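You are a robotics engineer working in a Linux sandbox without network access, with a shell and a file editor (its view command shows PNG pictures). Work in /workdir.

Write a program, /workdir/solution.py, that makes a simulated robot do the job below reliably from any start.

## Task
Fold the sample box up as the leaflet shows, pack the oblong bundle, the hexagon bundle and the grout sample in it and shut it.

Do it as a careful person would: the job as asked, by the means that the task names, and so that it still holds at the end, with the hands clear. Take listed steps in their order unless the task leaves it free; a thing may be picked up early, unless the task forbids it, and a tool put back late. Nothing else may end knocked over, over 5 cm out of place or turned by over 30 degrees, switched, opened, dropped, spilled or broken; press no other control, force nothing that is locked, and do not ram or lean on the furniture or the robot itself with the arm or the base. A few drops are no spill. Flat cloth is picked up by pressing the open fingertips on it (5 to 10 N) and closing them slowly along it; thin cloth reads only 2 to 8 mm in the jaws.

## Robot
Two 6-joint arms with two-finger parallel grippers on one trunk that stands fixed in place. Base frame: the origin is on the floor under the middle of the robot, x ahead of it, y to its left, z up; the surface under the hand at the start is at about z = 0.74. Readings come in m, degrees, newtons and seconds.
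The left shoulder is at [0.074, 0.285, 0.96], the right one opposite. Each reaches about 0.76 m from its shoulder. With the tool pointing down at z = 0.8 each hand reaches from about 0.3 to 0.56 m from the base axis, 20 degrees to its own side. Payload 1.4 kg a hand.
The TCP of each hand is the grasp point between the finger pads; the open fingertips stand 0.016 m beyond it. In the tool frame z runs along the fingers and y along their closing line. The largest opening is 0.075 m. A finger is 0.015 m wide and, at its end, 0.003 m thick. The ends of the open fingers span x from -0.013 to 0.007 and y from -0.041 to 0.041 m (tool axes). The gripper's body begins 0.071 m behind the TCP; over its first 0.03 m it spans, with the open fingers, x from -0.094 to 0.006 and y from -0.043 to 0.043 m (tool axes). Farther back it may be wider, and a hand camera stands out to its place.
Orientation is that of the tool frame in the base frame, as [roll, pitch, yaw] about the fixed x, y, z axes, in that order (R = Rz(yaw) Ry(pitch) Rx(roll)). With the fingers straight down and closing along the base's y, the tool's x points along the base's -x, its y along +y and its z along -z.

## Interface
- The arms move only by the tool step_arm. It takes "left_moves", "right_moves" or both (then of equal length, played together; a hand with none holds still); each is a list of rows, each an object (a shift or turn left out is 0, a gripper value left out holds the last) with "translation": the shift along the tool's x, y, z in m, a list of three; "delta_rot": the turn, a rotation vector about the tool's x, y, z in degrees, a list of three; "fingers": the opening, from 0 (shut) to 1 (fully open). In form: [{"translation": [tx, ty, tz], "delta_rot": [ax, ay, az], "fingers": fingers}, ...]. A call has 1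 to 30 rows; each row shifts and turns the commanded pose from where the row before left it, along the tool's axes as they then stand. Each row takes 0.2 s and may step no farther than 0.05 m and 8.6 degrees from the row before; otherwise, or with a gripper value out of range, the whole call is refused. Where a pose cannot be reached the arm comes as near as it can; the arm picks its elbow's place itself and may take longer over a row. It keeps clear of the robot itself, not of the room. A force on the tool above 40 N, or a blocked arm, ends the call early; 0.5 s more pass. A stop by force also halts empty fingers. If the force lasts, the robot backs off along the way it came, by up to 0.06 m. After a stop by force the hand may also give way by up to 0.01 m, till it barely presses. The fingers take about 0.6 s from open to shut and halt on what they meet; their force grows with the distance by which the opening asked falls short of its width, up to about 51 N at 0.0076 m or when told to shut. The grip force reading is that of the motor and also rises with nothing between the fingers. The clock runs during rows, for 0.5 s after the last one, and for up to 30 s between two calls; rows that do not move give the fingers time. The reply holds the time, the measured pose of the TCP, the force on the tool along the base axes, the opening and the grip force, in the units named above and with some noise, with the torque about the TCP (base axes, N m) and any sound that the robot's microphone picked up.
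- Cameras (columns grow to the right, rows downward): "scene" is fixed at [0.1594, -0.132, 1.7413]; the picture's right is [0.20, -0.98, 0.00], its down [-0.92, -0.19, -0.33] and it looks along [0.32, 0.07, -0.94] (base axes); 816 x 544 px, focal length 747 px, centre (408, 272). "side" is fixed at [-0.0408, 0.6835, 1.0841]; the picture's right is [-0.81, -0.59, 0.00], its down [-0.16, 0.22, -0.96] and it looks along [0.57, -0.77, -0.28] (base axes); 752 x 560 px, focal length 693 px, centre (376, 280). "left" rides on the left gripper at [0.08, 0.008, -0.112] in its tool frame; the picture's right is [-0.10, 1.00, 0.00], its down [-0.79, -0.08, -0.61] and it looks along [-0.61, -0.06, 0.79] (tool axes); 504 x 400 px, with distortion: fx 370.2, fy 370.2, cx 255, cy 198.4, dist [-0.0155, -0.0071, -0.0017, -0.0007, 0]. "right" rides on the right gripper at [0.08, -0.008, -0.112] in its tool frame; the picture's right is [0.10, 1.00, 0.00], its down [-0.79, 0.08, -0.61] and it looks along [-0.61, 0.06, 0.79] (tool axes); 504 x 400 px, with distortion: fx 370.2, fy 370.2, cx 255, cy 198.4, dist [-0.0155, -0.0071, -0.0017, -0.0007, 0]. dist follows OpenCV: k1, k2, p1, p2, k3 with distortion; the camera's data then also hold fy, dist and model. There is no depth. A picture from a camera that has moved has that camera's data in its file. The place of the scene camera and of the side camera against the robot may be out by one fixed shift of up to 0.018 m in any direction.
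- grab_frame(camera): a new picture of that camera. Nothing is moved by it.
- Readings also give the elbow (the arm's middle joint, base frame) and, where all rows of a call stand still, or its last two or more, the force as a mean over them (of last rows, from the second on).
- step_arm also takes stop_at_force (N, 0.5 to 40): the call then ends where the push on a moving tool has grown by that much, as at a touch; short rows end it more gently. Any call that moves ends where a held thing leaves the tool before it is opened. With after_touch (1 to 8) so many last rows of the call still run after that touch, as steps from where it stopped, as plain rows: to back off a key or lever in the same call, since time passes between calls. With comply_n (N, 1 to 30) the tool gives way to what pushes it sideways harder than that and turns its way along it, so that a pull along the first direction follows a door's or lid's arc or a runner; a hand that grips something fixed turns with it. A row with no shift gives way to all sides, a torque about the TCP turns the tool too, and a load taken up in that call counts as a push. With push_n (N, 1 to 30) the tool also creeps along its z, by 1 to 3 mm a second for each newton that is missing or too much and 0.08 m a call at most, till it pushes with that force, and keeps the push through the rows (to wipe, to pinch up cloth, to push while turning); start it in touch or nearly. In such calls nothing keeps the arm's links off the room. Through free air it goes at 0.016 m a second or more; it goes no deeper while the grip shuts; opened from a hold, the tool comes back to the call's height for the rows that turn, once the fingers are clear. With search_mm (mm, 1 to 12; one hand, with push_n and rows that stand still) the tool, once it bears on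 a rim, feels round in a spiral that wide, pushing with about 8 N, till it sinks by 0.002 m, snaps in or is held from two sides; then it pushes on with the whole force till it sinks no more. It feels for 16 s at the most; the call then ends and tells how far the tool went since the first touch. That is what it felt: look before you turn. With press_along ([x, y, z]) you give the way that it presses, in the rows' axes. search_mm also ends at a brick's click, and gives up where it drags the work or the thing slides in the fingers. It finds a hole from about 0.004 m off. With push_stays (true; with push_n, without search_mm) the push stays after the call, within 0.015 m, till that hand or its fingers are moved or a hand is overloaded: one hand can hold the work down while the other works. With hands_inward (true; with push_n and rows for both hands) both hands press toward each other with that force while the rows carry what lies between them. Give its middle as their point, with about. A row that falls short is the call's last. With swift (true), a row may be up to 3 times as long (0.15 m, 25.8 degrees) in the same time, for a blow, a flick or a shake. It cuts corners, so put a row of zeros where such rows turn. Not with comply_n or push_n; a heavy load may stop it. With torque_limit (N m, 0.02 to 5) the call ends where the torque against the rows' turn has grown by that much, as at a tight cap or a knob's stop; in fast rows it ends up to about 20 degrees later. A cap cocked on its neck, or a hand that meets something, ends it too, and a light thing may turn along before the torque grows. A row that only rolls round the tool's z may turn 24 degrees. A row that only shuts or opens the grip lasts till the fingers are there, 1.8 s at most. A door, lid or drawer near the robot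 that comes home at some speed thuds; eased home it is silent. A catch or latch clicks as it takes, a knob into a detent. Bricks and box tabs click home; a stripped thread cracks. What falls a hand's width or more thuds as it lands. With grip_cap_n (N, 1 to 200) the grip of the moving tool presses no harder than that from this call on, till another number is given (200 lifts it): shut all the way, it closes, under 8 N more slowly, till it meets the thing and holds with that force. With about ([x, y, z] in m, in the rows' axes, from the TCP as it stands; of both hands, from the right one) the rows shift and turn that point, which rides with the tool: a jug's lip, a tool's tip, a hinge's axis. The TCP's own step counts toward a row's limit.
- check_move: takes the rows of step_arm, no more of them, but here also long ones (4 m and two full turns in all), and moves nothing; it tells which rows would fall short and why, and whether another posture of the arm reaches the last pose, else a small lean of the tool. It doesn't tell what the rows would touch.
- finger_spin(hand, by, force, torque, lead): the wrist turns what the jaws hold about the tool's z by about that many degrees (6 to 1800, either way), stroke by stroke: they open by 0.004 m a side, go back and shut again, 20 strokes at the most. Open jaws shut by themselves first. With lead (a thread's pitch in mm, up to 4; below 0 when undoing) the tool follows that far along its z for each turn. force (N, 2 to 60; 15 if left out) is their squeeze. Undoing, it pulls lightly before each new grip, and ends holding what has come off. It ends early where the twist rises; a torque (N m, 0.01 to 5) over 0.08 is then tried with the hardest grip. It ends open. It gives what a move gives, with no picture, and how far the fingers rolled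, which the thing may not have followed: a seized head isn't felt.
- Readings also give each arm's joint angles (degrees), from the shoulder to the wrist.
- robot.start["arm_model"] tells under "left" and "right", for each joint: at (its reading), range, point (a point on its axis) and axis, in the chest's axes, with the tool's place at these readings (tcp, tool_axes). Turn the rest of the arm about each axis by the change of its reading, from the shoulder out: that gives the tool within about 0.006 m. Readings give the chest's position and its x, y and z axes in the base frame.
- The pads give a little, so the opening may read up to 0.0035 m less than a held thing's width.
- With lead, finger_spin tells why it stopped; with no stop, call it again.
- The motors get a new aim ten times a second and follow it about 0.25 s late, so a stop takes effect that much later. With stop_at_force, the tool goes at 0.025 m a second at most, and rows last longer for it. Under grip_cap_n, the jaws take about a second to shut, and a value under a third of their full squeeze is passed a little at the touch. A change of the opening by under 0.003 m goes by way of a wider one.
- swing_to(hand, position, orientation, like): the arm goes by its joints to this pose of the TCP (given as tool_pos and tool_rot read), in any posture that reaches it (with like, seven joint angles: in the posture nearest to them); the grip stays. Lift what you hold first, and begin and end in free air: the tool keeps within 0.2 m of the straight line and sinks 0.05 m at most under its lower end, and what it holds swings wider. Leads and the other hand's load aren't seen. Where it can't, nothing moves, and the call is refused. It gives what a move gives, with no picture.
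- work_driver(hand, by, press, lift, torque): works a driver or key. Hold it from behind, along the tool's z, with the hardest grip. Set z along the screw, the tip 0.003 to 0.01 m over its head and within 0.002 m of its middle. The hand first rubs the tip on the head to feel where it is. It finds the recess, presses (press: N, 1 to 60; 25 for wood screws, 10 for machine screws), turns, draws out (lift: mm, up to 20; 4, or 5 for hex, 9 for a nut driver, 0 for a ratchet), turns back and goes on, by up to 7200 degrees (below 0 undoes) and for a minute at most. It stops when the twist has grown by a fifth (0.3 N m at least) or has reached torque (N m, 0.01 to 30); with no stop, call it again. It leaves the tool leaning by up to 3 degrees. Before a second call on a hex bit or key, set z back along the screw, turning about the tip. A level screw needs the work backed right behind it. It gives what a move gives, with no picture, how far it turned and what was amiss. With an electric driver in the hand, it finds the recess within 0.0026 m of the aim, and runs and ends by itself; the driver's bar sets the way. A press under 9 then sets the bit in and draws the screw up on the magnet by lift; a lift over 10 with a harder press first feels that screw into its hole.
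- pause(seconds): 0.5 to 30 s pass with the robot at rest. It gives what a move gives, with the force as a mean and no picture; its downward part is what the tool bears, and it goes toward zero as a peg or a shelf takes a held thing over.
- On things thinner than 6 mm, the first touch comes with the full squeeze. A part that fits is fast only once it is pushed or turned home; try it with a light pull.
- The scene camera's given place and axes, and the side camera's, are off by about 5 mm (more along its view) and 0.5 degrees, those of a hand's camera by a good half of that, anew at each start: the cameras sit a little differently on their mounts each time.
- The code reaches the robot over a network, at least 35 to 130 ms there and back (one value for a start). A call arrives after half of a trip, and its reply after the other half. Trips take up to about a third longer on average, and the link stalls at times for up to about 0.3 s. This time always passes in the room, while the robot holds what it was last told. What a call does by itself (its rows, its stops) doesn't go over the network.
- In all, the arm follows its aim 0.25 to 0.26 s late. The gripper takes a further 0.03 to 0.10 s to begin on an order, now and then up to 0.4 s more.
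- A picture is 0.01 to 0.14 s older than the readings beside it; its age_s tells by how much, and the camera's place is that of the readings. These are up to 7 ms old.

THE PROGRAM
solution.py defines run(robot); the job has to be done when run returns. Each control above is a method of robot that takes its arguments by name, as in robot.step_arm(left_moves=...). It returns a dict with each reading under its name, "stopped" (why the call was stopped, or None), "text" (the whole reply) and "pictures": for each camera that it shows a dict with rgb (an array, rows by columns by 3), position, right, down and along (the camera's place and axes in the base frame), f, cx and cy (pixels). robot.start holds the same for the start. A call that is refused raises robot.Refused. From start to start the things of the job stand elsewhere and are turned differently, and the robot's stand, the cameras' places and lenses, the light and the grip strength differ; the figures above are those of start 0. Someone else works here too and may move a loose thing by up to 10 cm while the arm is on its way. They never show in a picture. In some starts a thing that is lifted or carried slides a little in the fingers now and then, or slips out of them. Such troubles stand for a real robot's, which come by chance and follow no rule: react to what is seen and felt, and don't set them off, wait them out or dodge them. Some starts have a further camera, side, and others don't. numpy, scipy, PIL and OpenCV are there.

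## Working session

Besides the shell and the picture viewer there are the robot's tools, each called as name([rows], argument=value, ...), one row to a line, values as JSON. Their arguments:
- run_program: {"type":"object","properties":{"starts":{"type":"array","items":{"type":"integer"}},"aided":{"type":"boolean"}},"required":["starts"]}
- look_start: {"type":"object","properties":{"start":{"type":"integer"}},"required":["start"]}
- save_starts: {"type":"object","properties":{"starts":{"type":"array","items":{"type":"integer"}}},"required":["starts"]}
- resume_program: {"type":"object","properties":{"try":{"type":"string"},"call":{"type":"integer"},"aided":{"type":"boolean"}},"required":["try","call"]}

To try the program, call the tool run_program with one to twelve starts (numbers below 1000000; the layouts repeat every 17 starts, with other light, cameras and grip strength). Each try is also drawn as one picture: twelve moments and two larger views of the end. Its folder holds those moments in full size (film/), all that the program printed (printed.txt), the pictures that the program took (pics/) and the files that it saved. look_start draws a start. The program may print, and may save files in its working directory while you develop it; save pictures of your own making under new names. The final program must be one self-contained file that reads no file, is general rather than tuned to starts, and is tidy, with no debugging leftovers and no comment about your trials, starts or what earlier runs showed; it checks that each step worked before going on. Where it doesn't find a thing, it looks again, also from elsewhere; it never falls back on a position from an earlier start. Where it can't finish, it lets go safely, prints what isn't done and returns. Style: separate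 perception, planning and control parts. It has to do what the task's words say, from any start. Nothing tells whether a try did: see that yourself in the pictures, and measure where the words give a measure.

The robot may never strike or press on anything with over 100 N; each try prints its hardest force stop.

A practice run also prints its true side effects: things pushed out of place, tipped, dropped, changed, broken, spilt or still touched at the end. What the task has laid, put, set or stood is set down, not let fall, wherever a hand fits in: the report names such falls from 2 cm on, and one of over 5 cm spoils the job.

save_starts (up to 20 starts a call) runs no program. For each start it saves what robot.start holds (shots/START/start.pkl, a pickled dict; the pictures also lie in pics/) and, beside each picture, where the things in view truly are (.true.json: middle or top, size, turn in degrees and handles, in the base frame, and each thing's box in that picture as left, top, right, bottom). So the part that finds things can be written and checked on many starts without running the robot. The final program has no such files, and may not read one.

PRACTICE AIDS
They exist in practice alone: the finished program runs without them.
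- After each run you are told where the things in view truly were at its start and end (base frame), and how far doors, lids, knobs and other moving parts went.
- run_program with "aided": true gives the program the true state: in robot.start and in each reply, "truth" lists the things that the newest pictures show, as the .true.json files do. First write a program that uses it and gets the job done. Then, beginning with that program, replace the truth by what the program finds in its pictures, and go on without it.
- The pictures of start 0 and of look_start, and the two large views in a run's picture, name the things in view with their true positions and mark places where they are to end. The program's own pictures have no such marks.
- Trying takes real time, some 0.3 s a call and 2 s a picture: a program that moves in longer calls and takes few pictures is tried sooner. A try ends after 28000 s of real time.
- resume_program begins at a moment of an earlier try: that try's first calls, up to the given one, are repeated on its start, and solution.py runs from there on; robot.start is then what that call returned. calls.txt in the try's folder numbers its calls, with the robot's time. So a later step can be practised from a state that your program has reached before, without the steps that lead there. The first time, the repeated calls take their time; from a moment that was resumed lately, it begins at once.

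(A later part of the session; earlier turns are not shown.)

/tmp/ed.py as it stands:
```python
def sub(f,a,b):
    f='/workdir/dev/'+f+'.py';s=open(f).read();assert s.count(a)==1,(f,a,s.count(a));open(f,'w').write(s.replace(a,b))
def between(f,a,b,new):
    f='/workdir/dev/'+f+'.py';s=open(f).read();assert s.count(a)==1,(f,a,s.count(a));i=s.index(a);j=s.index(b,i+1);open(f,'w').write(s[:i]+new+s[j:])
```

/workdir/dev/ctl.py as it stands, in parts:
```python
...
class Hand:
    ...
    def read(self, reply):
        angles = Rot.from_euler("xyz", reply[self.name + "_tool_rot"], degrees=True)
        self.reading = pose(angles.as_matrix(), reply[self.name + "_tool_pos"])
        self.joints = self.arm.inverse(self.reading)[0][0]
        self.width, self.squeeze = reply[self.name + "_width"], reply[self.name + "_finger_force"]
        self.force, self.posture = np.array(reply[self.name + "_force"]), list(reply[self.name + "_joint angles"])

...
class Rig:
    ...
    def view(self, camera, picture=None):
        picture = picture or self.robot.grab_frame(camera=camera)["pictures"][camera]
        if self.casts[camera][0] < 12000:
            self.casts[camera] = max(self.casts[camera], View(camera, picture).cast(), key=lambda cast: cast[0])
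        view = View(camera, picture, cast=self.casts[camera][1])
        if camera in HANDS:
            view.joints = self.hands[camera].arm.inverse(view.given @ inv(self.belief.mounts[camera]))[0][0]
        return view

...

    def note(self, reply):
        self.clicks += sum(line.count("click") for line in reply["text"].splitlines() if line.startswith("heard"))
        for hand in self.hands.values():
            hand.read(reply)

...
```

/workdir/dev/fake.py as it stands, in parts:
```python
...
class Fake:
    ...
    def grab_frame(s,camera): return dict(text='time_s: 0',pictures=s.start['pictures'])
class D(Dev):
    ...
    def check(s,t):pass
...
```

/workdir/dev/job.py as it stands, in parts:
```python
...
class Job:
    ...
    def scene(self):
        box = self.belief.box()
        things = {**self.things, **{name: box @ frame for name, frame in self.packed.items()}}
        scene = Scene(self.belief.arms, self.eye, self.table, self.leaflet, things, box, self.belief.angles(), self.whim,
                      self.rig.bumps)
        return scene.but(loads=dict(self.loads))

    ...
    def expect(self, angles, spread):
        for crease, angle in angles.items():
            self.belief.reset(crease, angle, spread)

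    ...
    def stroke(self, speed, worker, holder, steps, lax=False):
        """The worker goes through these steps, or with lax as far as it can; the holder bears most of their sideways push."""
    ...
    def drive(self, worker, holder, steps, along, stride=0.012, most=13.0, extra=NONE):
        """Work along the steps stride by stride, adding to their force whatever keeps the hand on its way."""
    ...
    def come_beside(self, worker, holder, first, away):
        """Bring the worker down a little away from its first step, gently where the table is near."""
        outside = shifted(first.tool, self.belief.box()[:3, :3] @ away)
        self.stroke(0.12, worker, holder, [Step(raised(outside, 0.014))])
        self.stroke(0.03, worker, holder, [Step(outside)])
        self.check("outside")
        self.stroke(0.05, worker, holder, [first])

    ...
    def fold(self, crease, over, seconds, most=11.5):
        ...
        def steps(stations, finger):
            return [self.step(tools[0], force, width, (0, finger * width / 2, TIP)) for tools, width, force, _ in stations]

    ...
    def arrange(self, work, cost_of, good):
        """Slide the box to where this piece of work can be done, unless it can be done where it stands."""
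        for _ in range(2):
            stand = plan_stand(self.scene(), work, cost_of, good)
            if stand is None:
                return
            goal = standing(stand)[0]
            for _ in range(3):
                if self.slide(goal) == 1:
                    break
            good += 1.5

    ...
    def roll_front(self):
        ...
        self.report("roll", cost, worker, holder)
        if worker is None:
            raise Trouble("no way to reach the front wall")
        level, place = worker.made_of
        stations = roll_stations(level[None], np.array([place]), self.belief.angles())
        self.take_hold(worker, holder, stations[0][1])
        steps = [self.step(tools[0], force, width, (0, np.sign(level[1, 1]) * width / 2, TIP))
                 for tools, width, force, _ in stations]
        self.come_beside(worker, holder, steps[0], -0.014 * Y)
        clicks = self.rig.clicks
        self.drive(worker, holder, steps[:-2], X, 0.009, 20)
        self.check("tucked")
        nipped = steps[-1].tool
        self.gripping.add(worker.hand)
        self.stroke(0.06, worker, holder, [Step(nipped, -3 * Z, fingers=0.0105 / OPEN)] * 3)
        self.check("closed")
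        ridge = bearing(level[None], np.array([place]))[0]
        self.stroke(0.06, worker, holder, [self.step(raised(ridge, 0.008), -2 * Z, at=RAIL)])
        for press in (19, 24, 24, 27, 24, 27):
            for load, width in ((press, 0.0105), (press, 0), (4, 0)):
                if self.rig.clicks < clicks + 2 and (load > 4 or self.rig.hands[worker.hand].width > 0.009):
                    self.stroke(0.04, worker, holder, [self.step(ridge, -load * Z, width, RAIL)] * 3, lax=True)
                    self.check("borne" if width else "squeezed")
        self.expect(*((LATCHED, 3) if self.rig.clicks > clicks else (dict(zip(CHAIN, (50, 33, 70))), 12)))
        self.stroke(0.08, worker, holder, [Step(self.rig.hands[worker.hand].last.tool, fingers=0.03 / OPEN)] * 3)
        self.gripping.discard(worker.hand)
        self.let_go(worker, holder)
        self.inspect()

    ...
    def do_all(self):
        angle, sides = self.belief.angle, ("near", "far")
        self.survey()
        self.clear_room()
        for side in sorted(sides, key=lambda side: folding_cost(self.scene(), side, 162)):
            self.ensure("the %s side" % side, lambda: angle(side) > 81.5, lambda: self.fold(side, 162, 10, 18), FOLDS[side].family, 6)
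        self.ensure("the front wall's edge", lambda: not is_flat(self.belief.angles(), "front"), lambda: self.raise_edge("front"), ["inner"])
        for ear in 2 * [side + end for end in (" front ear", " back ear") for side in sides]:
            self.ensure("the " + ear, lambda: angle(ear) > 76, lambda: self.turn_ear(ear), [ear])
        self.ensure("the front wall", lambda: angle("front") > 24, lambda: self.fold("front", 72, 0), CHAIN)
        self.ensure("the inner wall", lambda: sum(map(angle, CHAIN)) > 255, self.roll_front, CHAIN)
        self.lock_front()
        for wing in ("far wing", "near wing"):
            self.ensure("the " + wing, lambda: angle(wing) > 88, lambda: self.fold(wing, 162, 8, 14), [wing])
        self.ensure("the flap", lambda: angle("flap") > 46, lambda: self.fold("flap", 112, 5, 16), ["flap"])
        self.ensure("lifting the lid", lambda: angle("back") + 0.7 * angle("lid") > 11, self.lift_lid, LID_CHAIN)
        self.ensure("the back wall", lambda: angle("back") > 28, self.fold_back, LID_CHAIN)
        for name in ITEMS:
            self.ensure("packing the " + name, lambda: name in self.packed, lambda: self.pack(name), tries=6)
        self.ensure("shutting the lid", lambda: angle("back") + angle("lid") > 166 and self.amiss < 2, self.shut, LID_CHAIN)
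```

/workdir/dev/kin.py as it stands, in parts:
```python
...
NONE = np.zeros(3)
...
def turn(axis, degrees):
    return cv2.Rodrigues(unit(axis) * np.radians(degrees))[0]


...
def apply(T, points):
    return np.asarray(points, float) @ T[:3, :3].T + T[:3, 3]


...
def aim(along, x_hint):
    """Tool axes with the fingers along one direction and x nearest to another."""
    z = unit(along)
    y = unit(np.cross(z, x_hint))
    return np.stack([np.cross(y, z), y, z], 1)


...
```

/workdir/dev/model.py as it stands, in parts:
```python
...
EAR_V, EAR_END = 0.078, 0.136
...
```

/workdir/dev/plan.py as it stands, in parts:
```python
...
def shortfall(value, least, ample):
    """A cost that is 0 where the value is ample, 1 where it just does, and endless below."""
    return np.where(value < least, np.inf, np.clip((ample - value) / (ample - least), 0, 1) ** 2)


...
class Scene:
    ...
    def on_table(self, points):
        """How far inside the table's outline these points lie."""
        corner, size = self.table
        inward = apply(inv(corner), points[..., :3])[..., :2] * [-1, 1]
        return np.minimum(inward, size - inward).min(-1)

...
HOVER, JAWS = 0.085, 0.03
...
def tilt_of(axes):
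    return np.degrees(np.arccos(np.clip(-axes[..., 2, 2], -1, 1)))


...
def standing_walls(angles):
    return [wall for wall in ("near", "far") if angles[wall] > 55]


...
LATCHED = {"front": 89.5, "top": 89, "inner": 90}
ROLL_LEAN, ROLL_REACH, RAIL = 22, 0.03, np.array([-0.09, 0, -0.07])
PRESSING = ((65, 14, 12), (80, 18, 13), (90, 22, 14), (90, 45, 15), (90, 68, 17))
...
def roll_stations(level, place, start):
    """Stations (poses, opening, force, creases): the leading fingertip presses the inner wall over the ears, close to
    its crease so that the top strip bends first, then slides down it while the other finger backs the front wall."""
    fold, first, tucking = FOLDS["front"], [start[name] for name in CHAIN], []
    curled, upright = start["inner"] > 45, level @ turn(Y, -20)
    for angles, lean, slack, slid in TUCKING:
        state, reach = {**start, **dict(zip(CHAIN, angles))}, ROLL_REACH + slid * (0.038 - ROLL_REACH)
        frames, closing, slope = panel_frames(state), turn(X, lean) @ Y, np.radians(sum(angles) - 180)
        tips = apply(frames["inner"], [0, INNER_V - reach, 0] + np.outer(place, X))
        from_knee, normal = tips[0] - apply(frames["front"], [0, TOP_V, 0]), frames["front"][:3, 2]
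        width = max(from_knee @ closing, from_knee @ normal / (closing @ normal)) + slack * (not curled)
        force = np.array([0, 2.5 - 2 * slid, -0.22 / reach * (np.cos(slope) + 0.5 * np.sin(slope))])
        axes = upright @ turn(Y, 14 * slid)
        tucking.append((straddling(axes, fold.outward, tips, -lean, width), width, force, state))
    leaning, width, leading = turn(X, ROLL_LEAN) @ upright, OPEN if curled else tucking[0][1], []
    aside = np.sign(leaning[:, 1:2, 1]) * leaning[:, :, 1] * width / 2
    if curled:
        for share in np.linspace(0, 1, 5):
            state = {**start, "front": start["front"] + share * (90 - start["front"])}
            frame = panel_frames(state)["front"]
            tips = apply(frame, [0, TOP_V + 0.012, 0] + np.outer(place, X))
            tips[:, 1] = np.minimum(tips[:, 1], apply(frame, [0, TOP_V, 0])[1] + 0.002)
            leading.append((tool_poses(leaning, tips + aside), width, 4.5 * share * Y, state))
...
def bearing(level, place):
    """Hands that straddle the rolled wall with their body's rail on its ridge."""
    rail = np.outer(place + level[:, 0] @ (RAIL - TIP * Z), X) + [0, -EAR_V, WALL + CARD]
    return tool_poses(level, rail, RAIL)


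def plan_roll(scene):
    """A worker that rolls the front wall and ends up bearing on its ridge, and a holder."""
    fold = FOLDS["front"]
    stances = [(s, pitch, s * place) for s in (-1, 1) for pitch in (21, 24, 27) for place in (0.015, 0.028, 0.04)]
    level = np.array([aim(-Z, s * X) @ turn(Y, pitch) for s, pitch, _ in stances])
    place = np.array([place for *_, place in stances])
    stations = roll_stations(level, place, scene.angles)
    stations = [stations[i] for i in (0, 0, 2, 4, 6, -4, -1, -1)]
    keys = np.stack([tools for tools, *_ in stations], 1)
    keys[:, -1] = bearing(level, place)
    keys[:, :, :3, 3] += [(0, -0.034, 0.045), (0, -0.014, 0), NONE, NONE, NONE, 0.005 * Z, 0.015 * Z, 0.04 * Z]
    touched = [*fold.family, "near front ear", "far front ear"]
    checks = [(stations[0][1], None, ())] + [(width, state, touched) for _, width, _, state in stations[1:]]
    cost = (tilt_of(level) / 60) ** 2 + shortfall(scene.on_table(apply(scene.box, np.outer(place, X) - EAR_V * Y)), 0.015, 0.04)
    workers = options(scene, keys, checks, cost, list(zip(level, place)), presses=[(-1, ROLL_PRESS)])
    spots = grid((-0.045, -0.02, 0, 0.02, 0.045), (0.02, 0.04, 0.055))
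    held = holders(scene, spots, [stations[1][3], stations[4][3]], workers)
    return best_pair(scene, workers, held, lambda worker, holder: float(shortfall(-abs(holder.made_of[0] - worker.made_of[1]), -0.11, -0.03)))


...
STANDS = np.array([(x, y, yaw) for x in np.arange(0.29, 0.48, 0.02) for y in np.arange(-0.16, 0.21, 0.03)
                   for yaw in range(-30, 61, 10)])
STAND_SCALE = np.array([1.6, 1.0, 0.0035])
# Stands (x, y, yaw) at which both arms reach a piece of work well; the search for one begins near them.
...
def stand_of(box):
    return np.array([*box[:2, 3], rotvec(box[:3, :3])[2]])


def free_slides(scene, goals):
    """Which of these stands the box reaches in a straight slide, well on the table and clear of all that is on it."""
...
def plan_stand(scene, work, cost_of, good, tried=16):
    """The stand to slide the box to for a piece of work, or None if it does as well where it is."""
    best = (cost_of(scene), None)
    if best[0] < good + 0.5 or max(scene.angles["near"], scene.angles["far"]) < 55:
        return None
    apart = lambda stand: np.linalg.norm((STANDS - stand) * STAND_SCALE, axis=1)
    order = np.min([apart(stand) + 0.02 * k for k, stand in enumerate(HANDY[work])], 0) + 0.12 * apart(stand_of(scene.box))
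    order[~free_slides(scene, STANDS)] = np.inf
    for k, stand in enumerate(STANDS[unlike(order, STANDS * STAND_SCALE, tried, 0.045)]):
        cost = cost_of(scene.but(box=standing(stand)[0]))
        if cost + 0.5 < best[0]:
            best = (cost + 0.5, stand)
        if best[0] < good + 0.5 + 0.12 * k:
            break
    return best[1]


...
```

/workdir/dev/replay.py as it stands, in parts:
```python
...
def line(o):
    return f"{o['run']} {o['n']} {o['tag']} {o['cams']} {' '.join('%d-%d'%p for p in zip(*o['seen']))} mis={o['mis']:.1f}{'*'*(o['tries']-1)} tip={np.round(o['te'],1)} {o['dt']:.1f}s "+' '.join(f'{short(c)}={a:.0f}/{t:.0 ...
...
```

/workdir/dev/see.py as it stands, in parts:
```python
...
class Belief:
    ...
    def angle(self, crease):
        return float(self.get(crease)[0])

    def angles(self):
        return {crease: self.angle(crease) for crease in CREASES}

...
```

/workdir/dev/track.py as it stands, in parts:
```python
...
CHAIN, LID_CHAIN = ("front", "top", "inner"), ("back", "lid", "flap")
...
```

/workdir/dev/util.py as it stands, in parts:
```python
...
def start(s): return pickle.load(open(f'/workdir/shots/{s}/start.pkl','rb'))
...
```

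```bash
cd /workdir; cat > /tmp/e2.py <<'EOF'
exec(open('/tmp/ed.py').read())
sub('plan','''    leaning, width, leading = turn(X, ROLL_LEAN) @ upright''','''    if start["front"] > STAYS_UP:
        return [(tucking[-1][0], JAWS, NONE, tucking[-1][3])]
    leaning, width, leading = turn(X, ROLL_LEAN) @ upright''')
sub('plan','''ROLL_LEAN, ROLL_REACH, RAIL = 22, 0.03,''','''STAYS_UP, ROLL_LEAN, ROLL_REACH, RAIL = 78, 22, 0.03,''')
sub('plan','''its crease so that the top strip bends first, then slides down it while the other finger backs the front wall."""''','''its crease so that the top strip bends first, then slides down it while the other finger backs the front wall.
    A wall that is already rolled and stays up is only straddled."""''')
between('plan','''    stances = [(s, pitch, s * place) for s in (-1, 1) for pitch in (21, 24, 27)''','''    touched = [*fold.family, "near front ear"''','''    stances = [(s, pitch, s * place) for s in (-1, 1) for pitch in (21, 24, 27) for place in (0.03, 0.04, 0.046)]
    level = np.array([aim(-Z, s * X) @ turn(Y, pitch) for s, pitch, _ in stances])
    place = np.array([place for *_, place in stances])
    stations = roll_stations(level, place, scene.angles)
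    picks = [(0, (0, -0.034, 0.045)), (0, (0, -0.014, 0)), (2, NONE), (4, NONE), (6, NONE), (-4, 0.005 * Z)]
    picks = (picks if len(stations) > 1 else [(0, HOVER * Z)]) + [(-1, 0.015 * Z), (-1, 0.04 * Z)]
    stations = [stations[min(i, len(stations) - 1)] for i, _ in picks]
    keys = np.stack([tools for tools, *_ in stations], 1)
    keys[:, -1] = bearing(level, place)
    keys[:, :, :3, 3] += [shift for _, shift in picks]
''')
sub('plan','''    cost = (tilt_of(level) / 60) ** 2 + shortfall(scene.on_table(apply(scene.box, np.outer(place, X) - EAR_V * Y)), 0.015, 0.04)
''','''    cost = (tilt_of(level) / 60) ** 2 + np.interp(np.abs(place), (0.03, 0.04, 0.046), (2.5, 0, 0.6))
    cost += shortfall(scene.on_table(apply(scene.box, np.outer(place, X) - EAR_V * Y)), 0.015, 0.04)
''')
sub('plan','[stations[1][3], stations[4][3]]','[stations[1][3], stations[len(stations) // 2][3]]')
sub('plan','''    if best[0] < good + 0.5 or max(scene.angles["near"], scene.angles["far"]) < 55:
        return None
''','''    if best[0] < good + 0.5:
        return None
''')
sub('plan','''    order[~free_slides(scene, STANDS)] = np.inf
''','''    order[~free_slides(scene, STANDS)] = np.inf
    if not standing_walls(scene.angles):
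        order[np.abs(STANDS[:, 2] - stand_of(scene.box)[2]) > DRAG_TURN] = np.inf
''')
sub('plan','''STAND_SCALE = np.array([1.6, 1.0, 0.0035])''','''STAND_SCALE, DRAG_TURN = np.array([1.6, 1.0, 0.0035]), 10''')
between('job','''        self.come_beside(worker, holder, steps[0], -0.014 * Y)
        clicks''','''        nipped = steps[-1].tool''','''        clicks = self.rig.clicks
        if len(steps) > 1:
            self.come_beside(worker, holder, steps[0], -0.014 * Y)
            self.drive(worker, holder, steps[:-2], X, 0.009, 20)
        else:
            self.stroke(0.06, worker, holder, steps)
        self.check("tucked")
''')
sub('job','''        self.expect(*((LATCHED, 3) if self.rig.clicks > clicks else (dict(zip(CHAIN, (50, 33, 70))), 12)))
''','''        self.expect(*((LATCHED, 3) if self.rig.clicks > clicks else (dict(zip(CHAIN, (50, 33, 70))), 12)))
''')
sub('job','''lambda: sum(map(angle, CHAIN)) > 255, self.roll_front, CHAIN)''','''lambda: self.rig.clicks and angle("front") > STAYS_UP, self.roll_front, CHAIN)''')
sub('job','''            stand = plan_stand(self.scene(), work, cost_of, good)''','''            stand = plan_stand(self.scene(), work, cost_of, good - 0.3 * min(self.whim, 3))''')
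sub('ctl','''        picture = picture or self.robot.grab_frame(camera=camera)["pictures"][camera]
''','''        if picture is None:
            reply = self.robot.grab_frame(camera=camera)
            self.listen(reply)
            picture = reply["pictures"][camera]
''')
sub('ctl','''    def note(self, reply):
        self.clicks += sum(line.count("click") for line in reply["text"].splitlines() if line.startswith("heard"))
''','''    def listen(self, reply):
        self.clicks += sum(line.count("click") for line in reply["text"].splitlines() if line.startswith("heard"))

    def note(self, reply):
        self.listen(reply)
''')
EOF
python3 /tmp/e2.py; grep -n '"front"\|CHAIN' dev/track.py | cut -c1-200; cat dev/track.py | sed -n '95,154p'; cd dev; (OMP_NUM_THREADS=1 python3 sim.py 10 5 > /tmp/s1.txt 2>&1 &) ; OMP_NUM_THREADS=1 python3 sim.py 4 16; sleep 20; cat /tmp/s1.txt
```

```text
64:    ways = [{crease: 1} for crease in creases] + [{PANELS[c][0]: k, c: -1} for c in creases if c in CHAINED and PANELS[c][0] in creases for k in (0.25, 0.5)]
110:CHAIN, LID_CHAIN = ("front", "top", "inner"), ("back", "lid", "flap")
111:SURE, MISFIT, CHAINED = 2.5, 700, CHAIN[1:] + LID_CHAIN[1:]
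133:            for chain in (CHAIN, LID_CHAIN):
def search_anew(belief, sights, names, spreads):
    """Find the box's place, or a run of its creases, anew, far from where they were."""
    cameras, random = [belief.camera(sight.view) for sight in sights], np.random.default_rng(0)
    best, index = belief.mean[None], np.r_[tuple(belief.part[name] for name in names)]
    moving = ~EDGES.family(()) if "box" in names else EDGES.family(names)
    for count, share in ((300, 1), (150, 0.35), (100, 0.12), (60, 0.05), (60, 0.025)):
        trials = best[np.arange(count) % len(best)]
        trials[len(best):, index] += share * random.normal(size=(count - len(best), len(index))) * spreads
        frames = belief.frames(trials)
        scores = sum(sight.scores(camera, frames, moving, False) for sight, camera in zip(sights, cameras))
        best = trials[np.argsort(1e3 * ~possible(belief, trials, frames) - scores)[:4]]
    for name in names:
        belief.reset(name, belief.get(name, best[0]), [6, 6, 2] if name == "box" else 5)


CHAIN, LID_CHAIN = ("front", "top", "inner"), ("back", "lid", "flap")
SURE, MISFIT, CHAINED = 2.5, 700, CHAIN[1:] + LID_CHAIN[1:]


def follow_box(belief, views):
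    """Update the belief from views taken together. Tells how far the box, as now believed, is at odds with them (over 1: too far).
    A lifted lid may have bent at its own crease in place of the back wall's, so that is tried too."""
    sights = [Evidence(belief, view) for view in views]
    for crease in belief.springy():
        belief.loosen(crease, 0.5 * (belief.spread(crease) < 2))
    prior = belief.mean.copy(), belief.cov.copy()

    def fit(search, traded=0.0):
        belief.mean, belief.cov = prior[0].copy(), prior[1].copy()
        if traded:
            back, lid = belief.angle("back"), belief.angle("lid")
            belief.reset("back", back - traded * back, 7)
            belief.reset("lid", lid + 1.15 * traded * back, 7)
        if search:
            belief.loosen("box", [6, 6, 2])
            for crease in belief.springy():
                belief.loosen(crease, 4)
        if search == 2:
            for chain in (CHAIN, LID_CHAIN):
                if chain[0] in belief.springy():
                    search_anew(belief, sights, chain, 28)
        if search == 3:
            search_anew(belief, sights, ["box"], [55, 55, 16])
        unsure, cov = belief.unsure(SURE + 0.4), belief.cov.copy()
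        if unsure:
            for view in views:
                fit_box(belief, view, unsure, 25)
            belief.cov = cov
            scan_creases(belief, sights, unsure)
        borne, belied = np.transpose([fit_box(belief, view, belief.unsure(6)) for view in views])
        amiss = max(np.max(belied / (borne + 40)) / 0.2, max(sight.misfit(belief) for sight in sights) / MISFIT)
        return borne.sum() - belied.sum() - 20 * min(search, 2) - 20 * (traded > 0), amiss, belief.mean, belief.cov, (borne, belied)

    either = {"back", "lid"} <= set(belief.unsure(3.2)) and 12 < belief.angle("back") < 60
    fits = [max((fit(0, traded) for traded in ((0, 0.4, 0.8) if either else (0,))), key=lambda fit: fit[0])]
    while len(fits) < 4 and max(fits, key=lambda fit: fit[0])[1] > 1:
        fits.append(fit(len(fits)))
    _, amiss, belief.mean, belief.cov, seen = max(fits, key=lambda fit: fit[0])
    TRACE(amiss, seen, len(fits))
    return amiss
4 132s park h 0.3 ('r', 0, 50, -36); park o 0.4 ('r', 0, 36, -36); park g 1.5 ('r', 42, 60, -36); far 2.5@29,-4,-10; near 1.1@39,-1,20; nfe 0.6; ffe 1.2@37,-1,10; nbe 1.3; fbe 1.3; front 3.1@39,8,10; roll 0.8@37,-1,10; fw 2.2@39,-4,30; nw 3.3@43,-13,10; flap 0.4; lid 1.6; back 2.6@41,-13,10; pack o 0.1; pack h 0.5; pack g 0.2; shut 1.1; shut 0.8
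16 94s park g 1.0 ('l', 0, 30, 52); park o 1.5 ('r', 28, 58, -26); park h 2.9 ('r', 42, 60, -16); near 0.9; far 2.3@35,2,40; nfe 1.0; ffe 1.0@35,-1,10; nbe 1.7; fbe 1.3; front 2.5@31,5,20; roll 0.9@35,-1,10; fw 2.3@41,-7,30; nw 3.0@47,-7,20; flap 0.4; lid 1.9; back 1.8; pack o 0.2; pack h 2.0; pack g 2.1; shut 1.4; shut 1.2
10 104s park g 0.6 ('r', 14, 54, -32); park h 0.8 ('r', 0, 38, -32); park o 1.9 ('r', 0, 52, -20); far 2.4@29,2,10; near 1.3@41,5,20; nfe 0.6; ffe 1.1@35,5,0; nbe 1.2; fbe 0.9; front 3.2@41,5,10; roll 0.8@37,-1,10; fw 1.8@43,-1,40; nw 2.4@45,-4,10; flap 0.7; lid 0.9; back 1.9; pack o 0.1; pack h 1.1; pack g 0.2; shut 1.7; shut 1.6
5 73s park h 1.9 ('l', 42, 34, 48); park g 2.0 ('r', 28, 62, -22); park o 3.7 ('l', 49, 24, 54); near 0.7; far 1.7; nfe 1.2; ffe 1.1@37,2,10; nbe 1.3; fbe 1.1; front 3.0@39,2,20; roll 1.9@33,8,10; fw 1.9@43,-1,40; nw 1.9@47,-7,0; flap 1.8; lid 0.8; back 2.3; park o 1.3 ('l', 0, 24, 54); pack o inf; pack h 1.9; pack g 0.6; shut 1.2@39,-1,30; shut 0.9
```

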